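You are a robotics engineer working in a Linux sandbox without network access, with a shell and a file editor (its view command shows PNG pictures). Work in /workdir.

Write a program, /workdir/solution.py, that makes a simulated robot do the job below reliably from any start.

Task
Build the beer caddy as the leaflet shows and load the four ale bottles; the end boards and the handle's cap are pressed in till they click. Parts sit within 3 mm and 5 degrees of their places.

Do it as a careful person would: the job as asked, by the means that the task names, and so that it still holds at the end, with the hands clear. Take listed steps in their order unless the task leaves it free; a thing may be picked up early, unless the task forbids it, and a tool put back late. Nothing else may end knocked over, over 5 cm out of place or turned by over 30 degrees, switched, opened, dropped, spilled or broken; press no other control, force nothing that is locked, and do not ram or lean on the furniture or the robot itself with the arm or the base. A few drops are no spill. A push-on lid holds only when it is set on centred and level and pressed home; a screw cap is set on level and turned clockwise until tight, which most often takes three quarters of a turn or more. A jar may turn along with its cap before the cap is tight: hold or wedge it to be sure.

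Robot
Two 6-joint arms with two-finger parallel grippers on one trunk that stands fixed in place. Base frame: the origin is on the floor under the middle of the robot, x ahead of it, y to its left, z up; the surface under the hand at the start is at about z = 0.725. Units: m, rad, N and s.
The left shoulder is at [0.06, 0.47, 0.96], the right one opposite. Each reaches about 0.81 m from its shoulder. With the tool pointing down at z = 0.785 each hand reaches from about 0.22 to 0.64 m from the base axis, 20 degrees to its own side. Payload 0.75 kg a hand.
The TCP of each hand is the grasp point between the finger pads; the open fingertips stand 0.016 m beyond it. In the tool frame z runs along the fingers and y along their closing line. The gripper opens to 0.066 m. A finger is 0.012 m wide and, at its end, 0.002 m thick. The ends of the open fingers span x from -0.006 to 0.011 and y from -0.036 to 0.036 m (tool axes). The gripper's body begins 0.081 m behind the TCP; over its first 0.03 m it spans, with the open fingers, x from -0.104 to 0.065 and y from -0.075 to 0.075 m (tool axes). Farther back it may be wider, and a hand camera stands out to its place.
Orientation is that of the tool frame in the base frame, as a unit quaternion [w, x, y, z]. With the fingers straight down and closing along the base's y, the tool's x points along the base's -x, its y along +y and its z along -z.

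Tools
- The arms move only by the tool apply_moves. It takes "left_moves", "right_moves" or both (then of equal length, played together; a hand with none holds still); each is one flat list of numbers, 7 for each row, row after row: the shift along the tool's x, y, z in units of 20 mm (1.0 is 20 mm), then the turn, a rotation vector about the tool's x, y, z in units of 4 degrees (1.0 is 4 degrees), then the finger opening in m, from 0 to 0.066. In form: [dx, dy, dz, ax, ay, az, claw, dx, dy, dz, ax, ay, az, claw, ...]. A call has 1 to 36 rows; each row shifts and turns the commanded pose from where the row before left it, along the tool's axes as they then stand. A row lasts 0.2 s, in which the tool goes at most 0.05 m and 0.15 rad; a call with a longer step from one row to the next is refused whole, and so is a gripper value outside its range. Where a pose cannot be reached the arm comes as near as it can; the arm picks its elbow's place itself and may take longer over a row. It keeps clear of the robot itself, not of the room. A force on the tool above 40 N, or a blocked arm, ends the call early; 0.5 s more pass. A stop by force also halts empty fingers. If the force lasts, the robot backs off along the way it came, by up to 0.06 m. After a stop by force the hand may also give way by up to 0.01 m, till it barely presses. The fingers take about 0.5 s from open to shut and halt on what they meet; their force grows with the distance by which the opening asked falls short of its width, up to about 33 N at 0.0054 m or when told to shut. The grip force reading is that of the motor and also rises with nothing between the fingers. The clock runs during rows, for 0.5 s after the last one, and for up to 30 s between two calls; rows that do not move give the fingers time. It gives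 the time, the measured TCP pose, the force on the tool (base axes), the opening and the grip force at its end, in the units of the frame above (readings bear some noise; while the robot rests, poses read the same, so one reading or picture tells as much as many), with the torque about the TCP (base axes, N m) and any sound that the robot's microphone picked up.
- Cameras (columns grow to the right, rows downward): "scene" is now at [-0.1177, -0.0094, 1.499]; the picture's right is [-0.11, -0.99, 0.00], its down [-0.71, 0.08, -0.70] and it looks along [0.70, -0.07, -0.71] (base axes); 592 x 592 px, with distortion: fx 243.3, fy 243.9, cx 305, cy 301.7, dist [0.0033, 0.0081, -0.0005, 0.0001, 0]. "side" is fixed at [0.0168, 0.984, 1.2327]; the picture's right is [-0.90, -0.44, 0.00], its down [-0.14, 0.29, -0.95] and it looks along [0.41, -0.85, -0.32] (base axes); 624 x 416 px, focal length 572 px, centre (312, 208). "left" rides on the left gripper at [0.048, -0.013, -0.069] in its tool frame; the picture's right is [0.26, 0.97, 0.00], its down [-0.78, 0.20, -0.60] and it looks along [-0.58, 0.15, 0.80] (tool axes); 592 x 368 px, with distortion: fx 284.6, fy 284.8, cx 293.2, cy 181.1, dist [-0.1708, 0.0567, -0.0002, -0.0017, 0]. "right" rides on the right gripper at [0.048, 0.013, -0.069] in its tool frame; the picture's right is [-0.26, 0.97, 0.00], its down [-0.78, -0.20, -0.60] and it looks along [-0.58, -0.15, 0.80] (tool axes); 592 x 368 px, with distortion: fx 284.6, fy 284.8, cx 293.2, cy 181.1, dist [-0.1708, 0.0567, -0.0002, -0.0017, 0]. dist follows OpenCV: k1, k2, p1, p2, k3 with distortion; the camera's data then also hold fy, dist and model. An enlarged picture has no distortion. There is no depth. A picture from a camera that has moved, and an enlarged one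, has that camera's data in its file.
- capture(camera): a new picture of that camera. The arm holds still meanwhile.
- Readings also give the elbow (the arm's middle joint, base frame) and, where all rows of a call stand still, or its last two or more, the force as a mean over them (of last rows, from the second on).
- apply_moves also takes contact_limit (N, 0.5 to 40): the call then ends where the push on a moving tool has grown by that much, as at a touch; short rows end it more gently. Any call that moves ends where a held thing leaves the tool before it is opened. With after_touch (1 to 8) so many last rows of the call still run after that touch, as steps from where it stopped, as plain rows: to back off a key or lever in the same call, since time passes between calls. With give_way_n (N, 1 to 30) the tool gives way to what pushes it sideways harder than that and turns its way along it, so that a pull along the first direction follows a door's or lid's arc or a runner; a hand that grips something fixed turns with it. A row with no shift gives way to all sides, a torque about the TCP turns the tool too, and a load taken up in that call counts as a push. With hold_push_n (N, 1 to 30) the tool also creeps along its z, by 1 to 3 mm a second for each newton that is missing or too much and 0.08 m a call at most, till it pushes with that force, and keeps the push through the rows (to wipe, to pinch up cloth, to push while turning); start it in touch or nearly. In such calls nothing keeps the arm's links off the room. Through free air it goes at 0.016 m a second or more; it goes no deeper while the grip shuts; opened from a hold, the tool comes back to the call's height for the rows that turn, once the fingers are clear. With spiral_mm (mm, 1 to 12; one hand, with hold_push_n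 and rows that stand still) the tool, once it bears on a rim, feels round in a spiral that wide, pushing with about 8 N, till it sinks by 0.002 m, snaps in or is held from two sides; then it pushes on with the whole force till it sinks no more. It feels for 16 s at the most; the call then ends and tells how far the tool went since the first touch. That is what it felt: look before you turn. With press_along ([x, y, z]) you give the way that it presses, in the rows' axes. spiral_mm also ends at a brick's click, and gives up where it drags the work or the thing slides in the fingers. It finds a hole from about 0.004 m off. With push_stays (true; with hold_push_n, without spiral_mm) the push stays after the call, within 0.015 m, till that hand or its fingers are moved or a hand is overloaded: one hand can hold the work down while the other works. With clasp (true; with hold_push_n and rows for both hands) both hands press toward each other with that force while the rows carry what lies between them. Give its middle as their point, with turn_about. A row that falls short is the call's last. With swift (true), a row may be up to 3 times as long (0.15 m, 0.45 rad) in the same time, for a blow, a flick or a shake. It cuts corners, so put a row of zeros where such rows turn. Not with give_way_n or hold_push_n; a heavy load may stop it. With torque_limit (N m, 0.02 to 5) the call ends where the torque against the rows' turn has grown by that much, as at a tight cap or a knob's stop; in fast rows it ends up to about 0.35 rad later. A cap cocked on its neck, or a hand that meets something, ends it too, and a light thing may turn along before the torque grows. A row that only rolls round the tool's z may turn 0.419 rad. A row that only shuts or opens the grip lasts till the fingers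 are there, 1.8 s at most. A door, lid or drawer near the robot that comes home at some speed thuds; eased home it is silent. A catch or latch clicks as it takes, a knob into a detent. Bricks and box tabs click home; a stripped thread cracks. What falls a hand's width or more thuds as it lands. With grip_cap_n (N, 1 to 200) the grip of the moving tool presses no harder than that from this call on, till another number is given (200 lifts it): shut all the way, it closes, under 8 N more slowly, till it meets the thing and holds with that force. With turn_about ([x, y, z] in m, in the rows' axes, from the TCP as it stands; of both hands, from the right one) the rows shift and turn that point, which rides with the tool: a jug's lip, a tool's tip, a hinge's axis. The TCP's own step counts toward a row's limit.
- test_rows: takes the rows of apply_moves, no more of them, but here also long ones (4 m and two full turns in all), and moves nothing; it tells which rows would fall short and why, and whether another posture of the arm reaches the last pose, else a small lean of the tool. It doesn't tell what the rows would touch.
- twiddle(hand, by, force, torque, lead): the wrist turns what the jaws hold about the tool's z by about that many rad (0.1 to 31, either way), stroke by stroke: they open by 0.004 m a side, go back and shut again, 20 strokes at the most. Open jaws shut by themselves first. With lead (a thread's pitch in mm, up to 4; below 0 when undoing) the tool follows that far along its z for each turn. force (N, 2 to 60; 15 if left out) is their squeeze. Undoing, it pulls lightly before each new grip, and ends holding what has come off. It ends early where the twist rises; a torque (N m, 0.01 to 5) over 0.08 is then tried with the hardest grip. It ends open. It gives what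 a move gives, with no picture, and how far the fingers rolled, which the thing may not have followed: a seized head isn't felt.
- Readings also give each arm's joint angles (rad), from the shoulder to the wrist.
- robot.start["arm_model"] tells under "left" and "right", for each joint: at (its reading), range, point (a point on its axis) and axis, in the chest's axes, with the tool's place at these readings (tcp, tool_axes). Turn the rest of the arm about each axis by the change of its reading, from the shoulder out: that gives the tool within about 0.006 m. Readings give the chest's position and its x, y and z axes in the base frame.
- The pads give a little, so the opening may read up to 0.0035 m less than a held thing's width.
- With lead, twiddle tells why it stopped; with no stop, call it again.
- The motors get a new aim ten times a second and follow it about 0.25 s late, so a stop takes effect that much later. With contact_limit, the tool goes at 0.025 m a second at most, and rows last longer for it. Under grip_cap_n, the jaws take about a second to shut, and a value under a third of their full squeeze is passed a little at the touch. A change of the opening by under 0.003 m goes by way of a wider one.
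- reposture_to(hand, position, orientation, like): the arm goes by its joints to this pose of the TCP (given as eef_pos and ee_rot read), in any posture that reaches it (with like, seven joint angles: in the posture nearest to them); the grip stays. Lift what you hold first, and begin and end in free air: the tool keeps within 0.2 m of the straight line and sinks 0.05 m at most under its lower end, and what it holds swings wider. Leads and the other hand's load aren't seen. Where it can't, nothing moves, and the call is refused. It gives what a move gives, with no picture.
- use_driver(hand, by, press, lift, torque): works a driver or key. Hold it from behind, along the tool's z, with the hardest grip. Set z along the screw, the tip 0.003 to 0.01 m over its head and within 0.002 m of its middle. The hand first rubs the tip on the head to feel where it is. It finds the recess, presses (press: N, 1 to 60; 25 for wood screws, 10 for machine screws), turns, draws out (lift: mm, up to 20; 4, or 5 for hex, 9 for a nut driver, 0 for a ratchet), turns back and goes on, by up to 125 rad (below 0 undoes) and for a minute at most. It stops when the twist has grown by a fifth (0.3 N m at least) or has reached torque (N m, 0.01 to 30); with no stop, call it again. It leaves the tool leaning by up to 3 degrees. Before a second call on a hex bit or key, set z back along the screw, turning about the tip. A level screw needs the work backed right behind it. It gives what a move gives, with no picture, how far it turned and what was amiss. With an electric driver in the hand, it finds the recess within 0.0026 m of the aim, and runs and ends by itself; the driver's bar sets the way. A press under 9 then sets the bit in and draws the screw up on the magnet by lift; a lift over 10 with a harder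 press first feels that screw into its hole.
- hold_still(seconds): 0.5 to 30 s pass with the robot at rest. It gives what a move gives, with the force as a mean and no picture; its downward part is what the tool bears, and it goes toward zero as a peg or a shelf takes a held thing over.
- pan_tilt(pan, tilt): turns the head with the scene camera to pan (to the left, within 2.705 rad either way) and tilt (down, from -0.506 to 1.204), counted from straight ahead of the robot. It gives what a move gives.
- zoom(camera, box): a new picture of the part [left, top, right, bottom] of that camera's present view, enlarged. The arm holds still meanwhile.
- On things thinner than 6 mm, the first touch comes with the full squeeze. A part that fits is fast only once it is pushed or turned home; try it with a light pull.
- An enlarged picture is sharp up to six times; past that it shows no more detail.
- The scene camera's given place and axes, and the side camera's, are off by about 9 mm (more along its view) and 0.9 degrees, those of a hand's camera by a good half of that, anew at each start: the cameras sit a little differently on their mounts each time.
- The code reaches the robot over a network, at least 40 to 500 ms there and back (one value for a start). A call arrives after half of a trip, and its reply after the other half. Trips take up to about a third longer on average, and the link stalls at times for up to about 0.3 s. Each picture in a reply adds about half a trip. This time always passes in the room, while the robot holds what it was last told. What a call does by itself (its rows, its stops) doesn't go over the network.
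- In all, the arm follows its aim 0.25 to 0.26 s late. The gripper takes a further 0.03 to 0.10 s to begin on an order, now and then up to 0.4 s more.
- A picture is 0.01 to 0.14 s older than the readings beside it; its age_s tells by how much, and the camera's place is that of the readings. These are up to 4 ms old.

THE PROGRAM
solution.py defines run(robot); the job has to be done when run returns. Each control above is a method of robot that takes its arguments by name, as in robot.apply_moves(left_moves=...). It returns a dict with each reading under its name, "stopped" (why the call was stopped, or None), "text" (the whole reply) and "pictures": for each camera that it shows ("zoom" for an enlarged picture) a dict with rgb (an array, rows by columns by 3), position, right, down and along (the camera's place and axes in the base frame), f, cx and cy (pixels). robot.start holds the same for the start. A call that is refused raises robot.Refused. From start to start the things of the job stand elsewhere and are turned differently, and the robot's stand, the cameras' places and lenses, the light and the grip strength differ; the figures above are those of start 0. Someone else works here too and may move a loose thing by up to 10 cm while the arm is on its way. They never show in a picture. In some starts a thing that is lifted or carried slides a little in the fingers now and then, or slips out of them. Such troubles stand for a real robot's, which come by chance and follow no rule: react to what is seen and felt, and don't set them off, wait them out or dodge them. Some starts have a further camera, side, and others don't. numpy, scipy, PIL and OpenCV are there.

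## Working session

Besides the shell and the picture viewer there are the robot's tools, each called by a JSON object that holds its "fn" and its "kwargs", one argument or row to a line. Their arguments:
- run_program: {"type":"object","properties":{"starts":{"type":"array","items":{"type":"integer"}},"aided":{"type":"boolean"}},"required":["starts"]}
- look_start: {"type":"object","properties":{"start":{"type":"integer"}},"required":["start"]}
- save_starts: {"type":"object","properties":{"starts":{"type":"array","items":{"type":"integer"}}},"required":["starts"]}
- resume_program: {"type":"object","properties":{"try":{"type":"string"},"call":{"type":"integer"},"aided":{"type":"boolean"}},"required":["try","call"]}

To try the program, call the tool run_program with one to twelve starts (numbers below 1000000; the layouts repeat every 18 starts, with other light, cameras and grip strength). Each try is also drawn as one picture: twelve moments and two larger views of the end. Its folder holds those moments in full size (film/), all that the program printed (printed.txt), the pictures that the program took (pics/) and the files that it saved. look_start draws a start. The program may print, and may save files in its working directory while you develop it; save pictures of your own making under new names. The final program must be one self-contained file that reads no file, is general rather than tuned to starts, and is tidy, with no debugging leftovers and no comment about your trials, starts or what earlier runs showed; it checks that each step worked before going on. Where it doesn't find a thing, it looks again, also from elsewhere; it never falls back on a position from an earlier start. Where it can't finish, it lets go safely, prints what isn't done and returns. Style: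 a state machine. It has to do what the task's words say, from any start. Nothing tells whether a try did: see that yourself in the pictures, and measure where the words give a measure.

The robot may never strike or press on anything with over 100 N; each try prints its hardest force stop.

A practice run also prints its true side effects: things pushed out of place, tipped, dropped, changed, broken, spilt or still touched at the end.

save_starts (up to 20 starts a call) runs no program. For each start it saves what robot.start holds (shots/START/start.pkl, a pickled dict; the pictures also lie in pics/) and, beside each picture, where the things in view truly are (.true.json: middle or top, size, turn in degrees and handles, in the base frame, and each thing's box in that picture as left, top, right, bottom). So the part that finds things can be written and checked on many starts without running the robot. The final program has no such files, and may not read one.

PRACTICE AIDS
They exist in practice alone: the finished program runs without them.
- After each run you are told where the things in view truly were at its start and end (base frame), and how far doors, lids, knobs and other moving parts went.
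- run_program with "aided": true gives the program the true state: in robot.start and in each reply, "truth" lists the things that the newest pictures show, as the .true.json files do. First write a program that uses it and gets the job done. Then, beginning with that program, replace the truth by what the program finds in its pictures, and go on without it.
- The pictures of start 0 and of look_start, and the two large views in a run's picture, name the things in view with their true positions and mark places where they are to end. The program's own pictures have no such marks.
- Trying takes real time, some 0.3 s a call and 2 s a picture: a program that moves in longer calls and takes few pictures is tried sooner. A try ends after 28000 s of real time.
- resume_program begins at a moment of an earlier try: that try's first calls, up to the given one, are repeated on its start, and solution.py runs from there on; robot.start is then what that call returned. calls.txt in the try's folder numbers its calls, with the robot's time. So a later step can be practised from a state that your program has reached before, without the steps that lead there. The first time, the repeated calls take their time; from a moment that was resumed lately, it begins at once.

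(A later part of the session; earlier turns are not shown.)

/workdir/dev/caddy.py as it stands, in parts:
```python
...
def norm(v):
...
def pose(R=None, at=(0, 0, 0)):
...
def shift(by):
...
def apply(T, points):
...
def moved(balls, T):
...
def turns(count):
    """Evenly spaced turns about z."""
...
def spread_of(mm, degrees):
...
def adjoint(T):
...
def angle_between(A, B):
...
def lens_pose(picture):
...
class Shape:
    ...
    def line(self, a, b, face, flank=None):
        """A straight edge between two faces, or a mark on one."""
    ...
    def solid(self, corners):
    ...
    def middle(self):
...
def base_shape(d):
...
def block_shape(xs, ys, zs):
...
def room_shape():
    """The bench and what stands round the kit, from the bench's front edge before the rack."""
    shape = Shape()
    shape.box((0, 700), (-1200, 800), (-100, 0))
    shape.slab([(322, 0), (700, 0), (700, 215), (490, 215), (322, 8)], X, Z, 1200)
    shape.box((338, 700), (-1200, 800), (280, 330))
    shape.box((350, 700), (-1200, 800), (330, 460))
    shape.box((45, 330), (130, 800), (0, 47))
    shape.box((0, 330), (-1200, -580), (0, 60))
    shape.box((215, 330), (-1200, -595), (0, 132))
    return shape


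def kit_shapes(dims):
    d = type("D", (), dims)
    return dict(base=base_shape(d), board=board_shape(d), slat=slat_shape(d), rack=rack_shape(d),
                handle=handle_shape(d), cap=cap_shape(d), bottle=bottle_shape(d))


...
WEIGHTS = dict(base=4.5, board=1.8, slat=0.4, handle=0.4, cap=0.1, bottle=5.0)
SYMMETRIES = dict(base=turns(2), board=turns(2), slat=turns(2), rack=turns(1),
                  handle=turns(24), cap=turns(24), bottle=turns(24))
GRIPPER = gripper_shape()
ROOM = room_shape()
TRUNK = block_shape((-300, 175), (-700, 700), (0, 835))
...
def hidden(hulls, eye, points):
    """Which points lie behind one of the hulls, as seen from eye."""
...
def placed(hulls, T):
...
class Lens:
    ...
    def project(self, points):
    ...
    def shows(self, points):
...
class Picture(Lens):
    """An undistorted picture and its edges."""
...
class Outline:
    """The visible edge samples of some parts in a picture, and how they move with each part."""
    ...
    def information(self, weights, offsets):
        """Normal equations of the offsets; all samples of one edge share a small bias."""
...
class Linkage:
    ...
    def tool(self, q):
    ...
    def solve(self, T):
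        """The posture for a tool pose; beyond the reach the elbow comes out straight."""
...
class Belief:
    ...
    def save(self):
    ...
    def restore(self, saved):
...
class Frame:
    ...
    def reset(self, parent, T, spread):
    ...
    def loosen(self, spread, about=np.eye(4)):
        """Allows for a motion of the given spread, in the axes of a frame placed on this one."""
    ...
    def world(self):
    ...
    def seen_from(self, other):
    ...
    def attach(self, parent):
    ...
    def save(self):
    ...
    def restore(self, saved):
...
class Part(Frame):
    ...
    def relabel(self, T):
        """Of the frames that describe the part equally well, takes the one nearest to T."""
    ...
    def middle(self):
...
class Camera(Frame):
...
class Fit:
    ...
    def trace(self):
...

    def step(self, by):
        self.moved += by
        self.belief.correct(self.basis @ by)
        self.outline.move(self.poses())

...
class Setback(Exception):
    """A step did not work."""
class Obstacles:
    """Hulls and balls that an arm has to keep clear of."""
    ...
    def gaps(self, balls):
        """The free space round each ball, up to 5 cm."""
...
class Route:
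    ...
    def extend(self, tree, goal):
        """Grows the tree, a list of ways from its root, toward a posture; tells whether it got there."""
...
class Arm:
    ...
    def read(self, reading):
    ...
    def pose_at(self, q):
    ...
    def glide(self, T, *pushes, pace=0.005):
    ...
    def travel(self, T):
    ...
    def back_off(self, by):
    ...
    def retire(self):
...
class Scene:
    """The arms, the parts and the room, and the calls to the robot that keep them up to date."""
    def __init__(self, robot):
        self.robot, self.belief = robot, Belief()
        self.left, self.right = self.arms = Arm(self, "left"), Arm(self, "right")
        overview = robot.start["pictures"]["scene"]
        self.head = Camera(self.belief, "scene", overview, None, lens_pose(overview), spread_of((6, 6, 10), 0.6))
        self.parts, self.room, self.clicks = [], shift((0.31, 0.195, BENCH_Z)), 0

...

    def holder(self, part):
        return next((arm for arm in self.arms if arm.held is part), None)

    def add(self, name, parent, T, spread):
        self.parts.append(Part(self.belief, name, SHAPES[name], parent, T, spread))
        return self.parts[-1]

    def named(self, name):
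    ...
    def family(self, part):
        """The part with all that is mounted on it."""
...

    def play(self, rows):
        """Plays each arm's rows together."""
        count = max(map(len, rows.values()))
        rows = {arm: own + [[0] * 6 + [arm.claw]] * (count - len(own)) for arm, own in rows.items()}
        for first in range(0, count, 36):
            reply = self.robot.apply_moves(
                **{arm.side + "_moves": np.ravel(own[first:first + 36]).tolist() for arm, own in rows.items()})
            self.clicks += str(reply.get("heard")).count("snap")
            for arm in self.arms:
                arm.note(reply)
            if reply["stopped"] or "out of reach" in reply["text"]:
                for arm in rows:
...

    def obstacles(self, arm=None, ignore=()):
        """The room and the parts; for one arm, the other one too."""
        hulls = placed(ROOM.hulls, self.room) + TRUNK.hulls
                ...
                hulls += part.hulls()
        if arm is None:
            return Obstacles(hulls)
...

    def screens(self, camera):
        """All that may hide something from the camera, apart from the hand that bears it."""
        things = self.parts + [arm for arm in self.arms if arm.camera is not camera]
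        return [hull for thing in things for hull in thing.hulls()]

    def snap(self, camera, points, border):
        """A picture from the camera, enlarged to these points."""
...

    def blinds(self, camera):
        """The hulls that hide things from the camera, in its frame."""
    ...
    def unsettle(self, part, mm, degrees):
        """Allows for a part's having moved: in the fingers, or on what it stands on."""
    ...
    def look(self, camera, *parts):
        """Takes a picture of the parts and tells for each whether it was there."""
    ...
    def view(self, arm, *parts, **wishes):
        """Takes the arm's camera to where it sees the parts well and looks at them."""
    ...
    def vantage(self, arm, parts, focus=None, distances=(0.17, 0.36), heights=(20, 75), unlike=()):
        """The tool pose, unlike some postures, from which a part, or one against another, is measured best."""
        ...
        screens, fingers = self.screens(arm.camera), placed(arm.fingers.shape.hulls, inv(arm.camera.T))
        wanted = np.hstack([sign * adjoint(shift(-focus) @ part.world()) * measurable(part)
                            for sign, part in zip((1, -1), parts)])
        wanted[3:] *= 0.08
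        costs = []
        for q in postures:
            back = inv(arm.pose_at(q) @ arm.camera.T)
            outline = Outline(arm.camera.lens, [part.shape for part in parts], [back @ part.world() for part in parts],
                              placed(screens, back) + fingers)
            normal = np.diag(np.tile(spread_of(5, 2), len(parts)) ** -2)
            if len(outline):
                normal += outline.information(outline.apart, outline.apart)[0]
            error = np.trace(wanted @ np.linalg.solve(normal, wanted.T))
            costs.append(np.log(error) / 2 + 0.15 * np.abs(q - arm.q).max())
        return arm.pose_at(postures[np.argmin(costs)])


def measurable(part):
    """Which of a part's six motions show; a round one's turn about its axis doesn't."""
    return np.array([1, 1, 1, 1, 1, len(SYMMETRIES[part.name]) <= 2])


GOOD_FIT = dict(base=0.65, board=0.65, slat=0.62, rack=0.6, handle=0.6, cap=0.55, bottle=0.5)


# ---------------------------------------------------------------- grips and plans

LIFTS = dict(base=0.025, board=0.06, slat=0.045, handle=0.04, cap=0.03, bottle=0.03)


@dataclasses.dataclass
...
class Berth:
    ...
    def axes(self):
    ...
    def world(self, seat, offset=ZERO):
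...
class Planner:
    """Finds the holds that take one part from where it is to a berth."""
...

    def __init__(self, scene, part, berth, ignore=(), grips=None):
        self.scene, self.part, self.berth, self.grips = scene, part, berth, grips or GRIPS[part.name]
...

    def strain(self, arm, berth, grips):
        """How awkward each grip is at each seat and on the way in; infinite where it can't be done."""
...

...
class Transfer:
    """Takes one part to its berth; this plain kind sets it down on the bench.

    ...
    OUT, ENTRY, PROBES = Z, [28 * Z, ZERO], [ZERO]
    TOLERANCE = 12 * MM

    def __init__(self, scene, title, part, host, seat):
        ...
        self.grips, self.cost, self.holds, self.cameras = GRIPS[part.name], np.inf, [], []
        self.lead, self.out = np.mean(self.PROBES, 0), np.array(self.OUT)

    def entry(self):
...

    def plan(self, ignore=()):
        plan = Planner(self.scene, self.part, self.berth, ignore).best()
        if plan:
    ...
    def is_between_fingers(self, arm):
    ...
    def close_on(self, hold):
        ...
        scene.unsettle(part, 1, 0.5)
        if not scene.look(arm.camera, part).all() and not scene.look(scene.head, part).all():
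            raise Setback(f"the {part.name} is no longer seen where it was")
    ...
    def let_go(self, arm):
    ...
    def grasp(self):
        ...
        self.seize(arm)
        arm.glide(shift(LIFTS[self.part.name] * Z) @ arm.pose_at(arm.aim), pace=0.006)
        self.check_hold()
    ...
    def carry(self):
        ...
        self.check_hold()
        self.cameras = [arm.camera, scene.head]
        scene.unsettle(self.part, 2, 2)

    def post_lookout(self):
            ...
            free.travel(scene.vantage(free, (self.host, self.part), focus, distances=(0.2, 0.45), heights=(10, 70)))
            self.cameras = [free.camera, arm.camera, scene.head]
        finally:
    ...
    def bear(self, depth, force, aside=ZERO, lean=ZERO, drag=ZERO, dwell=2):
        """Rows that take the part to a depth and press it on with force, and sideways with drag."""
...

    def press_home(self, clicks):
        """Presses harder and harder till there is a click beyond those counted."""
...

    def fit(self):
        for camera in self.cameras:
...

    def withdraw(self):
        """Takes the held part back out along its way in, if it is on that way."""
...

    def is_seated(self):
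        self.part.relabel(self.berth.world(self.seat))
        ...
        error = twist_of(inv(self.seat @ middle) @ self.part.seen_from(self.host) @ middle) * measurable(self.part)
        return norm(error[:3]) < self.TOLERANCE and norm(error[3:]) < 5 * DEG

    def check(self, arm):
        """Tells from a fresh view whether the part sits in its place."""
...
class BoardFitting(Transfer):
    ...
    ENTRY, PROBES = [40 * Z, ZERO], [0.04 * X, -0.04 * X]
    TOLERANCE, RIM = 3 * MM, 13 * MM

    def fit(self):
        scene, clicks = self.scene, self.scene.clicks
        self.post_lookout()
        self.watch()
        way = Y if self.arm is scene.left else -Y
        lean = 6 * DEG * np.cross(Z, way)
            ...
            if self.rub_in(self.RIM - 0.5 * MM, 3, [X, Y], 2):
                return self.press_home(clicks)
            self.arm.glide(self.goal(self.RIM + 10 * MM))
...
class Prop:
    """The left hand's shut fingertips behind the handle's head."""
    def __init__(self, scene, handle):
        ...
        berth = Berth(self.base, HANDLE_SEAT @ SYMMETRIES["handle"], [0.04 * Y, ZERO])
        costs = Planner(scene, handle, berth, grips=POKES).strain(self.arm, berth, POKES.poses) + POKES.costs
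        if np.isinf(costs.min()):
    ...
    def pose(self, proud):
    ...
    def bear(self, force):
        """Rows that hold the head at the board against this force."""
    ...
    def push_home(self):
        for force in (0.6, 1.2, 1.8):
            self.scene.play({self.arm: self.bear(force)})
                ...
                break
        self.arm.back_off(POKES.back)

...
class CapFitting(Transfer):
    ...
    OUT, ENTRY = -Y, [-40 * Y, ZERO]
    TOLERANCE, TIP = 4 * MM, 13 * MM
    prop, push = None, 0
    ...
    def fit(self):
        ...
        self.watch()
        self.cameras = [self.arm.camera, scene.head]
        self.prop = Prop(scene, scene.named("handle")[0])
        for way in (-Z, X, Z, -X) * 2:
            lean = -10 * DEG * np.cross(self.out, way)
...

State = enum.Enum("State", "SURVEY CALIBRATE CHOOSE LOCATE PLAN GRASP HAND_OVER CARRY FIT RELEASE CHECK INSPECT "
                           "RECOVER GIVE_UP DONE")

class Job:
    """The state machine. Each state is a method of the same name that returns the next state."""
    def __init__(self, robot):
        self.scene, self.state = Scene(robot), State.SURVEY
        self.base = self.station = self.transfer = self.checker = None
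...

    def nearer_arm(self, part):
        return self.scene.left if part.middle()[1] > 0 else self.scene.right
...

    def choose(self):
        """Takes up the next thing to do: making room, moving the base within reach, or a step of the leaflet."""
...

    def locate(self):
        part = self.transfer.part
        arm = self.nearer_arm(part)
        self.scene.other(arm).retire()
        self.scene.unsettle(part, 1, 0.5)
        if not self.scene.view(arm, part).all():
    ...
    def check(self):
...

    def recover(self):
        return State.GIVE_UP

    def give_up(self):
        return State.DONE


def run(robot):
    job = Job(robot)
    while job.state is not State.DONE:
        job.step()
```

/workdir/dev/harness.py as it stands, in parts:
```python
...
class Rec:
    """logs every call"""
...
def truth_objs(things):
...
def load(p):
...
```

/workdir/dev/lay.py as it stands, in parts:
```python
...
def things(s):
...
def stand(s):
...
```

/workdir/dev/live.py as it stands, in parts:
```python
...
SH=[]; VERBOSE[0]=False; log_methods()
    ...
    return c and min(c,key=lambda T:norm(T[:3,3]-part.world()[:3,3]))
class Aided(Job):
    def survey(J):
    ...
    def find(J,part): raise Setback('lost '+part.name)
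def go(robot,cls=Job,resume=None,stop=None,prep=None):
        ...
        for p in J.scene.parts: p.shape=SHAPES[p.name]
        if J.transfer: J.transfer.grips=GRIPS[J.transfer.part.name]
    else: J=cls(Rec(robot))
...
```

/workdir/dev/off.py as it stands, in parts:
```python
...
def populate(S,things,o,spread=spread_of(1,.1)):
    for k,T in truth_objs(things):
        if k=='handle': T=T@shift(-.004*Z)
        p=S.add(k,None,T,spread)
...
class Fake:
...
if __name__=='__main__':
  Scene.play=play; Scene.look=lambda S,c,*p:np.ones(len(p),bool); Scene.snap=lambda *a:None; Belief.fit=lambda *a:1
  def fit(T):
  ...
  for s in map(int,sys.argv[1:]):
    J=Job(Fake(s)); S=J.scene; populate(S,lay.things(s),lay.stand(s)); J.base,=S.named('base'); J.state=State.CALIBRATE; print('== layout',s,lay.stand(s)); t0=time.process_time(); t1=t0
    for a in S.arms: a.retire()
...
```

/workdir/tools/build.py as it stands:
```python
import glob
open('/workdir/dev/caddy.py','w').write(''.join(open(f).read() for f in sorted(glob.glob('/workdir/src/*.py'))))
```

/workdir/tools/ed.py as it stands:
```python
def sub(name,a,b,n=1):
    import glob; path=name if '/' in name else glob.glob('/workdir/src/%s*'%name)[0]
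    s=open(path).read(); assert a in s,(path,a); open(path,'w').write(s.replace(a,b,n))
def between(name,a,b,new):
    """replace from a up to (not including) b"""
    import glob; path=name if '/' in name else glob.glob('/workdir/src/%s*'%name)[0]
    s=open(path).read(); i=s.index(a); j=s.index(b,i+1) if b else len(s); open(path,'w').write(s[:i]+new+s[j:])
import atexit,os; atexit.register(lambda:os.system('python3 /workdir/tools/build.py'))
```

```bash
cd /workdir && cat > src/h_search.py <<'E'
# ---------------------------------------------------------------- finding things

def grid(xs, ys, zs):
    return np.array(list(itertools.product(xs, ys, zs))) * MM


def circle(radius, z):
    return turns(10)[:, :3, 0] * radius * MM + z * MM * Z


# Colours against the bench's, as the logarithms of red over green, green over blue and brightness, with their spreads.
COLOURS = dict(wood=((0, -0.02, -0.08), (0.08, 0.1, 0.4)), brown=((0, -0.21, -0.4), (0.08, 0.08, 0.27)),
               green=((-0.38, -0.23, -0.7), (0.19, 0.12, 0.5)), red=((0.7, -0.26, -0.38), (0.42, 0.18, 0.55)),
               glass=((-0.06, -0.26, -0.65), (0.14, 0.13, 0.42)), grey=((-0.24, -0.36, -0.05), (0.09, 0.11, 0.4)))

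# Points of each thing that show a colour, or (False) don't.
PATCHES = dict(
    brink=[("wood", True, grid((6, 14), range(-120, 121, 20), [0])),
           ("wood", False, grid((-6, -14, -30), range(-120, 121, 20), [0]))],
    base=[("brown", True, grid(range(-84, 85, 56), range(-87, 88, 58), [20])),
          ("brown", False, np.vstack([grid((-112, 112), (-70, 0, 70), [10]), grid((-70, 0, 70), (-116, 116), [10])]))],
    rack=[("grey", True, grid((-118, -67, -18, 28, 77, 118), (-88, -65, 65, 88), [8]))],
    board=[("wood", True, np.vstack([grid((-60, 0, 60), [0], (30, 90)), grid([0], [0], (130, 165, 202))]))],
    slat=[("green", True, grid([0], range(-90, 91, 20), [34]))],
    handle=[("brown", True, grid([0], [0], [-6]))],
    cap=[("brown", True, circle(6, 10)), ("wood", True, circle(25, 8))],
    bottle=[("red", True, circle(4, 203)), ("glass", True, grid([0], [0], range(120, 181, 15)))])

# The poses in which each thing may rest on the bench.
RESTS = dict(brink=turns(1), base=turns(36)[:18], rack=turns(36), cap=turns(1), bottle=turns(1),
             board=turns(36) @ pose(rot(np.pi / 2 * X), (0, 0.1, 0.006)),
             slat=turns(36) @ pose(rot(np.pi / 2 * Y), (-0.02, 0, 0.004)),
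             handle=turns(36) @ pose(rot(92.2 * DEG * X), (0, 0, 0.015)))


class Colouring:
    """How well the pixels of a picture match each colour."""

    def __init__(self, picture, bench):
        self.picture, self.back = picture, inv(picture.camera.world())
        tints = np.dstack([-np.diff(picture.log), picture.log.mean(2)])
        shown = tints[self.cells(bench)]
        tints -= np.median(shown[shown[:, 1] >= np.percentile(shown[:, 1], 70)], 0)
        self.matches = {name: np.pad(1 / (1 + (((tints - mean) / spread) ** 2).sum(2)[1:-1, 1:-1] ** 2), 1,
                                     constant_values=0.2) for name, (mean, spread) in COLOURS.items()}

    def cells(self, points):
        pixels = np.rint(np.clip(self.picture.project(apply(self.back, points)), 0, self.picture.size - 1)).astype(int)
        return pixels[..., 1], pixels[..., 0]

    def scores(self, members, rest, spots):
        """How well the colours bear out that the first member, with the others on it, rests at each spot."""
        shares = []
        for member in members:
            for colour, shown, points in PATCHES[member.name]:
                points = apply(rest @ member.seen_from(members[0]), points)
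                share = self.matches[colour][self.cells(spots[:, None] + points)].mean(1)
                shares.append(share if shown else (1 - share) ** 2)
        return np.prod(shares, 0) ** (1 / len(shares))


class Search:
    """Looks for things anywhere on the bench: colours suggest places, and the edges have to bear them out."""

    SPOTS = grid(range(190, 690, 6), range(-480, 480, 6), [BENCH_Z / MM])

    def __init__(self, scene, parts, near=None):
        self.scene, self.parts = scene, parts
        scene.lost += [part for part in parts if part not in scene.lost]
        self.odds = np.ones(len(self.SPOTS))
        if near is not None:
            self.odds = 0.05 + np.exp(-(np.linalg.norm((self.SPOTS - near)[:, :2], axis=1) / 0.13) ** 4)
        self.unseen = self.odds.copy()

    def missing(self):
        return [part for part in self.parts if part in self.scene.lost]

    def focus(self):
        """The middle of the stretch of bench that is most worth a look."""
        some = self.SPOTS[::23]
        return some[(np.exp(-(cdist(some, some) / 0.14) ** 2) @ self.unseen[::23]).argmax()]

    def run(self, cameras):
        """Tries these cameras from where they are, then the free hands' cameras from one place after another."""
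        scene, tried = self.scene, []
        for camera in [*cameras, *[None] * 9]:
            focus = self.focus()
            if camera is None:
                arm, probe = scene.free_arm(focus), self.missing()[-1]
                probe.T = shift(focus) @ RESTS[probe.name][0]
                scene.other(arm).retire()
                arm.travel(scene.vantage(arm, [probe], focus + 0.05 * Z, (0.3, 0.45), (50, 88), tried[-2:]))
                tried.append(arm.q)
            self.scan(camera or arm.camera, focus)
            if not self.missing():
                return
        raise Setback("not found: " + ", ".join(part.name for part in self.missing()))

    def scan(self, camera, focus):
        scene = self.scene
        seen = apply(inv(camera.world()), self.SPOTS + 0.01 * Z)
        shown = camera.lens.shows(seen) & (np.abs(self.SPOTS - focus).max(1) < 0.27)
        if shown.sum() > 100:
            shown[shown] = ~hidden(scene.blinds(camera), ZERO, seen[shown])
        if shown.sum() > 100:
            picture = scene.snap(camera, np.vstack([self.SPOTS[shown], self.SPOTS[shown] + 0.2 * Z]), 0)
            colouring, absent = Colouring(picture, self.SPOTS[shown]), set()
            self.unseen[shown] *= 0.4
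            for part in self.missing():
                if part.name not in absent and not self.spot(colouring, part):
                    absent.add(part.name)

    def guesses(self, colouring, members):
        """The free poses that the colours suggest, each with its score; the best first."""
        rests, balls = RESTS[members[0].name], members[0].shape.balls
        scores = np.array([colouring.scores(members, rest, self.SPOTS) for rest in rests]) * self.odds ** 0.05
        taken, least = Obstacles(TRUNK.hulls + [hull for part in self.scene.known() for hull in part.hulls()]), 0.3
        while scores.max() > least:
            rest, spot = np.unravel_index(scores.argmax(), scores.shape)
            T, score = shift(self.SPOTS[spot]) @ rests[rest], scores.max()
            alike = [angle_between(T, other) < 25 * DEG for other in rests]
            scores[np.ix_(alike, np.abs(self.SPOTS - self.SPOTS[spot]).max(1) < 0.02)] = 0
            if not len(balls) or taken.gaps(moved(balls, T)).min() > -6 * MM:
                least = max(least, 0.65 * score)
                yield T, score

    def spot(self, colouring, part):
        """Tells whether the part is in the picture, and is still there in an enlarged one."""
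        scene, picture, members = self.scene, colouring.picture, self.scene.family(part)
        guesses, start, results = list(itertools.islice(self.guesses(colouring, members), 8)), scene.belief.save(), []
        scene.lost.remove(part)
        for T, score in guesses:
            part.reset(None, T, spread_of(0.5, 0.2))
            scene.unsettle(part, 7, 5)
            share = scene.fit(picture, members, 0) or 0
            if share > GOOD_FIT[part.name] - 0.05 and share + score > 1.2:
                results.append((share + 0.5 * score, scene.belief.save()))
            scene.belief.restore(start)
        if results:
            scene.belief.restore(max(results, key=lambda result: result[0])[1])
            if scene.look(picture.camera, part).all():
                return True
        scene.belief.restore(start)
        scene.lost.append(part)
        return False


E
cd tools && python3 - <<'E'
from ed import *
between('g','        overview = robot','    def holder','''        self.fixed = [Camera(self.belief, name, picture, None, lens_pose(picture), spread_of((6, 6, 10), 0.6))
                      for name, picture in robot.start["pictures"].items() if name in ("scene", "side")]
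        self.parts, self.lost, self.room, self.clicks = [], [], shift((0.2, 0.2, BENCH_Z)), 0

    def other(self, arm):
        return self.right if arm is self.left else self.left

    def free_arm(self, point):
        """The arm on the point's side, unless it holds something."""
        arm = self.left if point[1] > 0 else self.right
        return self.other(arm) if arm.held else arm

''')
sub('g','''    def add(self, name, parent, T, spread):
        self.parts.append(Part(self.belief, name, SHAPES[name], parent, T, spread))''','''    def add(self, name, parent=None, T=np.eye(4), spread=spread_of(1.2, 0.7)):
        self.parts.append(Part(self.belief, name, SHAPES[name], parent, T, spread))''')
sub('g','''    def play(self''','''    def known(self):
        return [part for part in self.parts if not any(part in self.family(lost) for lost in self.lost)]

    def play(self''')
between('g','        """The room and the parts;','        if arm is None','''        """The room and the parts; for one arm, the other one too. What is lost may stand anywhere."""
        hulls = placed(ROOM.hulls, self.room) + TRUNK.hulls
        for part in self.known():
            if part not in ignore and not (arm and arm.held is part):
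                hulls += part.hulls()
        if self.lost:
            hulls += placed(ANYWHERE.hulls, self.room)
''')
between('g','        things = self.parts + [arm','    def snap','''        things = self.known() + [arm for arm in self.arms if arm.camera is not camera]
        return placed(SHELF.hulls, self.room) + [hull for thing in things for hull in thing.hulls()]

''')
between('g','        wanted = np.hstack','def measurable','''        costs = []
        for q in postures:
            back = inv(arm.pose_at(q) @ arm.camera.T)
            error = expected_error(arm.camera, back, parts, focus, placed(screens, back) + fingers)
            costs.append(np.log(error) + 0.15 * np.abs(q - arm.q).max())
        return arm.pose_at(postures[np.argmin(costs)])

    def witnesses(self, parts, focus):
        """The better one of the fixed cameras, if it can measure one part against another."""
        errors = [expected_error(camera, inv(camera.world()), parts, focus, self.blinds(camera)) for camera in self.fixed]
        return [self.fixed[np.argmin(errors)]] if min(errors) < 5.5 * MM else []


def expected_error(camera, back, parts, focus, blinds):
    """How well a picture would tell where a part is at focus, or one against another."""
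    wanted = np.hstack([sign * adjoint(shift(-focus) @ part.world()) * measurable(part)
                        for sign, part in zip((1, -1), parts)])
    wanted[3:] *= 0.08
    outline = Outline(camera.lens, [part.shape for part in parts], [back @ part.world() for part in parts], blinds)
    normal = np.diag(np.tile(spread_of(5, 2), len(parts)) ** -2)
    if len(outline):
        normal += outline.information(outline.apart, outline.apart)[0]
    return np.sqrt(np.trace(wanted @ np.linalg.solve(normal, wanted.T)))


''')
sub('g','GOOD_FIT = dict(','GOOD_FIT = dict(brink=0.6, ')
sub('b','''    shape.box((338, 700), (-1200, 800), (280, 330))
''','''    shape.solid(SHELF.corners / MM)
''')
sub('b','ROOM = room_shape()','''SHELF = block_shape((338, 700), (-1200, 800), (280, 330))
ROOM = room_shape()
ANYWHERE = block_shape((0, 700), (-1200, 800), (0, 220))''')
sub('b','''def kit_shapes''','''def brink_shape():
    """A stretch of the bench's front edge."""
    shape = block_shape((0, 20), (-120, 120), (-20, 0))
    shape.line((0, -120, 0), (0, 120, 0), Z)
    return shape


def kit_shapes''')
sub('b','return dict(base=base_shape(d)','return dict(brink=brink_shape(), base=base_shape(d)')
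sub('b','SYMMETRIES = dict(','SYMMETRIES = dict(brink=turns(1), ')
# skills
sub('j','''        if not scene.look(arm.camera, part).all() and not scene.look(scene.head, part).all():''','''        if not any(scene.look(camera, part).all() for camera in (arm.camera, *scene.fixed)):''')
sub('j','''        self.cameras = [arm.camera, scene.head]
        scene.unsettle(self.part, 2, 2)
''','''        self.enlist(arm)
        scene.unsettle(self.part, 2, 2)

    def enlist(self, *arms):
        """Picks the cameras that watch the fitting."""
        parts, focus = [part for part in (self.host, self.part) if part], apply(self.part.world(), self.lead)
        self.cameras = [arm.camera for arm in arms] + self.scene.witnesses(parts, focus)
''')
sub('j','self.cameras = [free.camera, arm.camera, scene.head]','self.enlist(free, arm)')
sub('j','''        self.cameras = [self.arm.camera, scene.head]
        self.prop = Prop(scene, scene.named("handle")[0])
''','''        self.prop = Prop(self.scene, self.scene.named("handle")[0])
        self.enlist(self.arm)
''')
between('j','        for force in (0.6, 1.2, 1.8)','        self.arm.back_off(POKES','''        self.scene.play({self.arm: self.bear(1)})
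        self.handle.loosen(spread_of((1, 1, 10), 0.5))
        self.handle.relabel(self.base.world() @ HANDLE_SEAT)
        self.handle.pin(self.base, HANDLE_SEAT, spread_of((1, 1, 2), (0.3, 0.3, 90)))
''')
sub('j','''        self.lead, self.out = np.mean(self.PROBES, 0), np.array(self.OUT)
''','''        self.lead, self.out, self.clicks = np.mean(self.PROBES, 0), np.array(self.OUT), scene.clicks
''')
sub('j','    TOLERANCE = 12 * MM\n','    TOLERANCE, CLICKS = 12 * MM, False\n')
between('j','    def press_home','    def fit(self)','''    def has_clicked(self):
        return self.CLICKS and self.scene.clicks > self.clicks

    def press_home(self):
        """Presses harder and harder till there is a click."""
        for force in (5, 8, 11, 15, 20):
            if not self.has_clicked():
                self.play(self.bear(0, force, dwell=3))
        self.play(self.bear(0, WEIGHTS[self.part.name]))
        if not self.has_clicked():
            raise Setback(f"the {self.part.name} didn't click")

''')
sub('j','self.press_home(clicks)','self.press_home()',2)
sub('j','''        scene, clicks = self.scene, self.scene.clicks
''','',2)
sub('j','way = Y if self.arm is scene.left','way = Y if self.arm is self.scene.left')
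sub('j','TOLERANCE, RIM = 3 * MM, 13 * MM','TOLERANCE, CLICKS, RIM = 4 * MM, True, 13 * MM')
sub('j','TOLERANCE, TIP = 4 * MM, 13 * MM','TOLERANCE, CLICKS, TIP = 6 * MM, True, 13 * MM')
between('j','    def withdraw','    def is_seated','''    def way_out(self):
        """The shift that takes the part back along its way in; None if it isn't on that way."""
        offset = apply(inv(self.berth.axes()), self.part.middle()) - apply(self.seat, self.part.shape.middle())
        depth, last = offset @ self.out, np.max(np.array(self.berth.entry) @ self.out)
        if depth < last - 0.005 and norm(offset - depth * self.out) < 0.025:
            return self.berth.axes()[:3, :3] @ self.out * (last - depth)
        return None

    def lift(self):
        return LIFTS[self.part.name] * Z if self.way_out() is None else self.way_out()

    def withdraw(self):
        if self.way_out() is not None:
            self.arm.glide(shift(self.way_out()) @ self.arm.tool.world())

    def stand_clear(self):
        """After a setback, opens and draws back each hand that has shut on nothing."""
        for arm in self.scene.arms:
            if arm.held and not self.is_between_fingers(arm):
                self.part.attach(None)
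                self.part.loosen(spread_of(10, 5), shift(self.part.shape.middle()))
                arm.held = None
            if not arm.held and arm.claw <= POKES.opening:
                if not arm.claw:
                    self.let_go(arm)
                arm.claw = self.grips.opening
                arm.back_off(0.04)

''')
between('j','        return norm(error[:3]) < self.TOL','    def check(self','''        return (norm(error[:3]) < self.TOLERANCE and norm(error[3:]) < (8 if self.CLICKS else 5) * DEG
                and self.has_clicked() == self.CLICKS)

''')
sub('j','Planner(self.scene, self.part, self.berth, ignore)','Planner(self.scene, self.part, self.berth, self.grips, self.lift(), ignore)')
sub('j','Planner(scene, handle, berth, grips=POKES)','Planner(scene, handle, berth, POKES)')
sub('j','shift(LIFTS[self.part.name] * Z) @ arm.pose_at','shift(self.lift()) @ arm.pose_at')
between('i','    def __init__(self, scene, part, berth','    def strain','''    def __init__(self, scene, part, berth, grips, lift=ZERO, ignore=()):
        self.scene, self.part, self.berth, self.grips, self.lift = scene, part, berth, grips, lift
        self.holder, self.obstacles = scene.holder(part), scene.obstacles(ignore=[*scene.family(part), *ignore])

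''')
# job
between('k','State = enum','class Job','''RACK_PLACES = [("slat", shift((-0.04, 0, 0.008))), ("slat", shift((0.005, 0, 0.008))),
               ("board", pose(rot(np.pi / 2 * Z), (0.052, 0, 0.008))), ("board", pose(rot(np.pi / 2 * Z), (0.102, 0, 0.008))),
               ("handle", pose(rot(np.pi / 2 * X), (-0.095, 0.085, 0.026)))]

State = enum.Enum("State", "FIND_BASE CALIBRATE FIND_PARTS CHOOSE LOCATE PLAN GRASP HAND_OVER CARRY FIT RELEASE CHECK "
                           "INSPECT RECOVER GIVE_UP DONE")


''')
between('k','        self.scene, self.state = Scene','    def step','''        self.scene, self.state = Scene(robot), State.FIND_BASE
        self.base, self.rack, self.brink, *_ = self.scene.lost = [
            self.scene.add(name) for name in ("base", "rack", "brink", *["bottle"] * 4, "cap")]
        for name, place in RACK_PLACES:
            self.scene.add(name, self.rack, place)
        self.station = self.transfer = self.checker = None
        self.finished, self.setbacks = {}, 0

''')
between('k','    def nearer_arm','    def choose','''    def find(self, part):
        """Makes sure of where a part is, and searches for it if it isn't where it was."""
        scene, arm = self.scene, self.scene.free_arm(part.middle())
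        if part not in scene.lost:
            scene.other(arm).retire()
            scene.unsettle(part, 1, 0.5)
            if scene.view(arm, part).all() or scene.view(arm, part, unlike=[arm.q]).all():
                return
            if part.parent:
                self.find(part.parent)
                if scene.view(arm, part).all():
                    return
        Search(scene, [part], part.middle()).run([arm.camera, *scene.fixed])

    def find_base(self):
        scene = self.scene
        for arm in scene.arms:
            picture = scene.snap(arm.camera, apply(arm.tool.world(), arm.fingers.shape.edges[:, :3]), 0.012)
            scene.belief.fit(picture, [arm.fingers], list, 0.5)
        Search(scene, [self.base]).run(scene.fixed)
        return State.CALIBRATE

    def calibrate(self):
        """Each arm learns its errors from views of the base."""
        scene = self.scene
        for arm in scene.arms:
            scene.other(arm).retire()
            tried, good = [], 0
            while arm.slop and good < 4:
                good += scene.view(arm, self.base, distances=(0.28, 0.46), heights=(50, 88), unlike=tried[-3:]).all()
                tried.append(arm.q)
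                if len(tried) > good + 3:
                    raise Setback("the base isn't seen where it was")
            arm.slop = 0
        return State.FIND_PARTS

    def find_parts(self):
        """Finds the rest of the kit and the bench's front edge, and picks the station where both hands can build."""
        scene = self.scene
        Search(scene, list(scene.lost)).run([scene.right.camera])
        for camera in scene.fixed:
            scene.look(camera, self.base, self.rack)
        front, rack_y = self.brink.world()[0, 3], self.rack.middle()[1]
        scene.room = shift((front, rack_y, BENCH_Z))
        self.station = shift((max(front + 0.102, 0.34), np.clip(0, rack_y - 0.25, rack_y - 0.218), BENCH_Z))
        return State.CHOOSE

''')
between('k','    def locate','    def plan','''    def locate(self):
        self.find(self.transfer.part)
        return State.PLAN

''')
between('k','    def recover','def run','''    def recover(self):
        """Frees the hands, finds out where things are now and takes the step up again."""
        scene, transfer = self.scene, self.transfer
        if self.station is None:
            return State.FIND_BASE
        if transfer is None:
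            return State.CHOOSE
        transfer.stand_clear()
        if transfer.arm:
            if transfer.has_clicked():
                return State.RELEASE
            transfer.withdraw()
            scene.unsettle(transfer.part, 4, 5)
            scene.look(transfer.arm.camera, transfer.part)
            scene.view(scene.other(transfer.arm), transfer.part)
        else:
            self.find(transfer.part)
        if transfer.host:
            self.find(transfer.host)
        if not transfer.arm and transfer.is_seated():
            transfer.part.attach(transfer.host)
            self.checker = scene.free_arm(transfer.part.middle())
            return State.CHECK
        return State.PLAN

    def give_up(self):
        print("Not done:", ", ".join(title for title, *_ in LEAFLET if title not in self.finished))
        return State.DONE


''')
E
cd ../dev && cat > srch.py <<'E'
from live import *
Scene.look=lambda S,c,*p:np.ones(len(p),bool)
_g=Search.guesses; G=[]
def guesses(Q,c,m):
    for T,s in _g(Q,c,m): G.append((T,s)); yield T,s
Search.guesses=guesses; _s=Search.spot
def spot(Q,c,p):
    G.clear(); SH.clear(); r=_s(Q,c,p)
    tr=[T for k,T in TR if k==p.name]
    def err(T): return abs(T[0,3]-.31-O[0]) if p.name=='brink' else min(norm((T-t)[:2,3]) for t in tr)
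    for (T,s),sh in zip(G,SH): ST.setdefault((p.name,err(T)<.04),[]).append((s,float(sh.split('/')[0])))
    if r and err(p.T)>.045: print('   FALSE',p.name,p.T[:2,3],[(round(s,2),sh) for (T,s),sh in zip(G,SH)])
    if not r and os.environ.get('V'): print('   miss',p.name,[(round(err(T)*1e3),round(s,2),sh) for (T,s),sh in zip(G,SH)][:3])
    return r
Search.spot=spot; ST={}
for fn in sorted(glob.glob('../runs/038*/survey.pkl')):
    J0,d,t,t0=pickle.load(open(fn,'rb')); s=int(fn[-13:-11])%18; TR=truth_objs(lay.things(s)); O=lay.stand(s)
    r=Fake(s); r.start['pictures']['scene']=d; J=Job(r); S=J.scene; S.room[0,3]=.31+O[0]
    for a,b in zip(S.arms,J0.scene.arms): a.read(b.reading)
    S.snap=lambda c,*a:Picture(d,c); t=time.process_time()
    cam=[c for c in S.fixed if c.name=='scene'][0]
    Q=Search(S,list(S.lost)); Q.scan(cam,Q.focus()); print(s,'missing',[p.name for p in Q.missing()],'%.1fs'%(time.process_time()-t),'edge err',round((J.brink.T[0,3]-J.base.T[0,3]+[T for k,T in TR if k=='base'][0][0,3]-.31-O[0])*1e3))
for k,v in sorted(ST.items()): v=np.array(v); print(k,len(v),'score',np.percentile(v[:,0],(10,50,90)),'share',np.percentile(v[:,1],(10,50,90,100)),'sum',np.percentile(v.sum(1),(10,50,90,100)))
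E
python3 srch.py; rm -rf ov
```

```text
1 missing [] 5.0s edge err 7
2 missing [] 4.8s edge err 9
   FALSE rack [0.45 0.3 ] [(np.float64(0.48), '0.95/319/z4'), (np.float64(0.37), '0.74/409/z5'), (np.float64(0.35), '0.44/160/z3'), (np.float64(0.33), '0.47/290/z2'), (np.float64(0.33), '0.51/192/z3'), (np.float64(0.33), '0.35/537/z3'), (np.float64(0.32), '0.52/224/z5'), (np.float64(0.32), '0.55/158/z4')]
   FALSE bottle [ 0.53 -0.25] [(np.float64(0.99), '0.69/107/z5'), (np.float64(0.93), '0.51/184/z1')]
3 missing ['bottle'] 4.0s edge err 13
4 missing ['bottle'] 4.8s edge err 5
8 missing [] 4.8s edge err 6
9 missing [] 4.8s edge err 6
11 missing ['bottle', 'bottle', 'bottle'] 3.4s edge err 4
   FALSE base [ 0.56 -0.14] [(np.float64(0.64), '0.36/577/z2'), (np.float64(0.63), '0.39/524/z3'), (np.float64(0.63), '0.59/685/z3'), (np.float64(0.62), '0.40/625/z5'), (np.float64(0.61), '0.62/673/z2'), (np.float64(0.61), '0.30/765/z4'), (np.float64(0.61), '0.68/745/z8'), (np.float64(0.6), '0.41/682/z4')]
14 missing ['rack'] 4.0s edge err -2
16 missing [] 4.0s edge err 9
17 missing [] 4.4s edge err 3
7 missing ['base', 'rack'] 4.3s edge err 523
12 missing [] 4.4s edge err 3
('base', False) 49 score [0.54 0.6  0.63] share [0.34 0.43 0.89 0.98] sum [0.91 1.02 1.48 1.64]
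('base', True) 47 score [0.58 0.63 0.72] share [0.32 0.57 0.93 1.  ] sum [0.93 1.22 1.59 1.71]
('bottle', False) 17 score [0.31 0.43 0.72] share [0.35 0.56 0.79 0.89] sum [0.73 1.   1.49 1.61]
('bottle', True) 114 score [0.64 0.83 0.94] share [0.63 0.78 0.86 0.98] sum [1.35 1.6  1.75 1.91]
('brink', np.False_) 17 score [0.71 0.76 0.8 ] share [0.   0.73 0.94 0.99] sum [0.72 1.5  1.72 1.79]
('brink', np.True_) 79 score [0.75 0.9  0.97] share [0.86 1.   1.   1.  ] sum [1.69 1.87 1.97 1.99]
('cap', False) 6 score [0.48 0.56 0.61] share [0.44 0.56 0.57 0.57] sum [0.96 1.1  1.15 1.17]
('cap', True) 12 score [0.5  0.77 0.87] share [0.8  0.87 0.94 1.  ] sum [1.39 1.62 1.76 1.95]
('rack', False) 60 score [0.31 0.34 0.43] share [0.33 0.42 0.92 0.96] sum [0.64 0.79 1.24 1.44]
('rack', True) 18 score [0.35 0.46 0.55] share [0.72 0.94 0.97 0.98] sum [1.08 1.4  1.49 1.67]
```

```bash
cd /workdir/tools && python3 - <<'E'
from ed import *
sub('h','if share > GOOD_FIT[part.name] - 0.05 and share + score > 1.2:','if share > GOOD_FIT[part.name] + 0.1:')
sub('h','''        taken, least = Obstacles(TRUNK.hulls + [hull for part in self.scene.known() for hull in part.hulls()]), 0.3
''','''        taken = Obstacles(TRUNK.hulls + [hull for part in self.scene.known() for hull in part.hulls()])
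        least = GOOD_COLOURS[members[0].name]
''')
sub('h','# The poses in which','''GOOD_COLOURS = dict(brink=0.75, base=0.3, rack=0.25, board=0.3, slat=0.4, handle=0.4, cap=0.45, bottle=0.55)

# The poses in which''')
sub('g','spread_of((6, 6, 10), 0.6)','spread_of((7, 7, 12), 0.8)')
sub('k','Search(scene, [self.base]).run(scene.fixed)','Search(scene, [self.base]).run([] if self.setbacks else scene.fixed)')
p='/workdir/dev/off.py'
sub(p,'''    for k,T in truth_objs(things):
''','''    S.parts=[]; S.lost=[]
    for k,T in truth_objs(things):
''')
sub(p,"J.state=State.CALIBRATE;","J.state=State.CALIBRATE; J.rack,=S.named('rack'); J.brink.T=S.room.copy();")
sub(p,"  Scene.play=play;","  Search.run=lambda *a:0; Transfer.has_clicked=lambda T:T.CLICKS\n  Scene.play=play;")
p='/workdir/dev/live.py'
between(p,'class Aided','def go','''_g=Search.guesses
def _guesses(Q,c,m):
    for T,s in _g(Q,c,m): Q.G.append((T[:2,3]*1e3).round().astype(int).tolist()+[int(s*100)]); yield T,s
_s=Search.spot
def _spot(Q,c,p):
    Q.G=[]; SH.clear(); shs=[]; _l=Scene.look
    def look(*a): shs.extend(SH); return _l(*a)
    Scene.look=look; r=_s(Q,c,p); Scene.look=_l
    print('   spot',Rec.cur.n,c.picture.camera.name,p.name,r and (p.T[:2,3]*1e3).round(),*[str(g).replace(' ','')+s[:4] for g,s in zip(Q.G[:3],shs or SH)]); return r
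Search.guesses=_guesses; Search.spot=_spot
''')
sub(p,"        if J.transfer: J.transfer.grips","        if J.transfer: J.transfer.grips")
E
cd ../dev && python3 off.py 1 16 | cut -c1-150 | tail -32; cd .. && cat > solution.py <<'E'
import sys; sys.path.insert(0,'/workdir/dev')
from live import *
def run(robot): go(robot)
E
```

```text
  aside cap[ 0.29 -0.22] r[ 0 -6 19] z[ 0.   0.3 -0.9] cost 3.8 cpu 2
  the base r[ 0  0 30] z[ 0.1  0.1 -1. ] cost 1.1 cpu 0
  the right end board l[-44   0 110] z[ 0.7  0.  -0.7] > r[ -3   0 161] z[-0.3  0.  -1. ] cost 3.9 cpu 1
  the left end board l[ 40   0 114] z[-0.7  0.  -0.7] cost 1.9 cpu 1
  the back slat l[  0 -60  35] z[ 0.   0.6 -0.8] > r[ 0 18 33] z[ 0.  -0.2 -1. ] cost 5.4 cpu 1
  the front slat l[ 0  3 33] z[ 0.  -0.2 -1. ] cost 2.2 cpu 1
  the handle l[ 0  4 -4] z[ 0.  -1.   0.2] cost 3.2 cpu 1
  aside bottle[ 0.43 -0.26] r[  0  -1 190] z[ 0.   0.6 -0.8] cost 0.4 cpu 1
  the handle's cap r[ 0 -7 17] z[ 0.   0.5 -0.9] cost 4.8 cpu 1
  the back left bottle r[  0   0 205] z[ 0.   0.5 -0.9] cost 2.1 cpu 1
  the back right bottle r[  0   1 205] z[ 0.   0.3 -0.9] cost 1.2 cpu 1
  the front left bottle r[  0  -2 204] z[ 0.   0.8 -0.6] cost 1.0 cpu 1
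  the front right bottle r[  0   0 190] z[ 0.   0.5 -0.9] cost 1.0 cpu 1
  sim 897 cpu 13 11
== layout 16 [0.   0.15]
    route None 3.1s right [ 1.56  0.79  1.19 -1.36  1.61 -1.14] [0.54 0.7  1.63 2.71 0.62 0.31] [0.26 0.03 0.97] [ 0.59 -0.1   0.91] [9. 9.]
    route None 3.3s right [ 1.56  0.79  1.19 -1.36  1.61 -1.14] [0.54 0.7  1.63 2.71 0.62 0.31] [0.26 0.03 0.97] [ 0.59 -0.1   0.91] [9. 9.]
  aside bottle[ 0.57 -0.15] l[  0  -5 158] z[ 0.   1.  -0.2] > r[  0  -4 203] z[ 0.   0.3 -0.9] cost 6.4 cpu 12
  aside cap[ 0.34 -0.05] r[ 0  1 20] z[ 0.   0.2 -1. ] cost 4.0 cpu 1
  the base l[ 0  0 30] z[ 0.1 -0.1 -1. ] cost 1.3 cpu 0
  the right end board l[ -3   0 159] z[ 0.3  0.  -1. ] cost 1.5 cpu 1
  the left end board l[ 40   0 114] z[-0.7  0.  -0.7] cost 2.6 cpu 1
  the back slat l[ 0  3 33] z[ 0.  -0.2 -1. ] cost 1.6 cpu 1
  the front slat l[ 0 -3 34] z[ 0.  0. -1.] cost 1.3 cpu 1
  the handle l[ 0  3 -9] z[ 0.  -1.   0.2] cost 3.0 cpu 1
  the handle's cap r[ 0 -9 15] z[ 0.   0.8 -0.6] cost 4.6 cpu 1
  the back left bottle l[  0  -6 200] z[ 0.   0.8 -0.6] cost 3.5 cpu 2
PLAN: there is no way to move the bottle
  the back right bottle r[  0  -5 158] z[ 0.   1.  -0.2] > l[  0   1 205] z[ 0.   0.3 -0.9] cost 6.9 cpu 5
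  the front left bottle r[  0  -5 158] z[ 0.   1.  -0.2] > l[  0  -4 203] z[ 0.   0.3 -0.9] cost 6.0 cpu 2
  the front right bottle r[  0  -6 200] z[ 0.   0.8 -0.6] cost 2.1 cpu 1
  sim 1079 cpu 28 11
```

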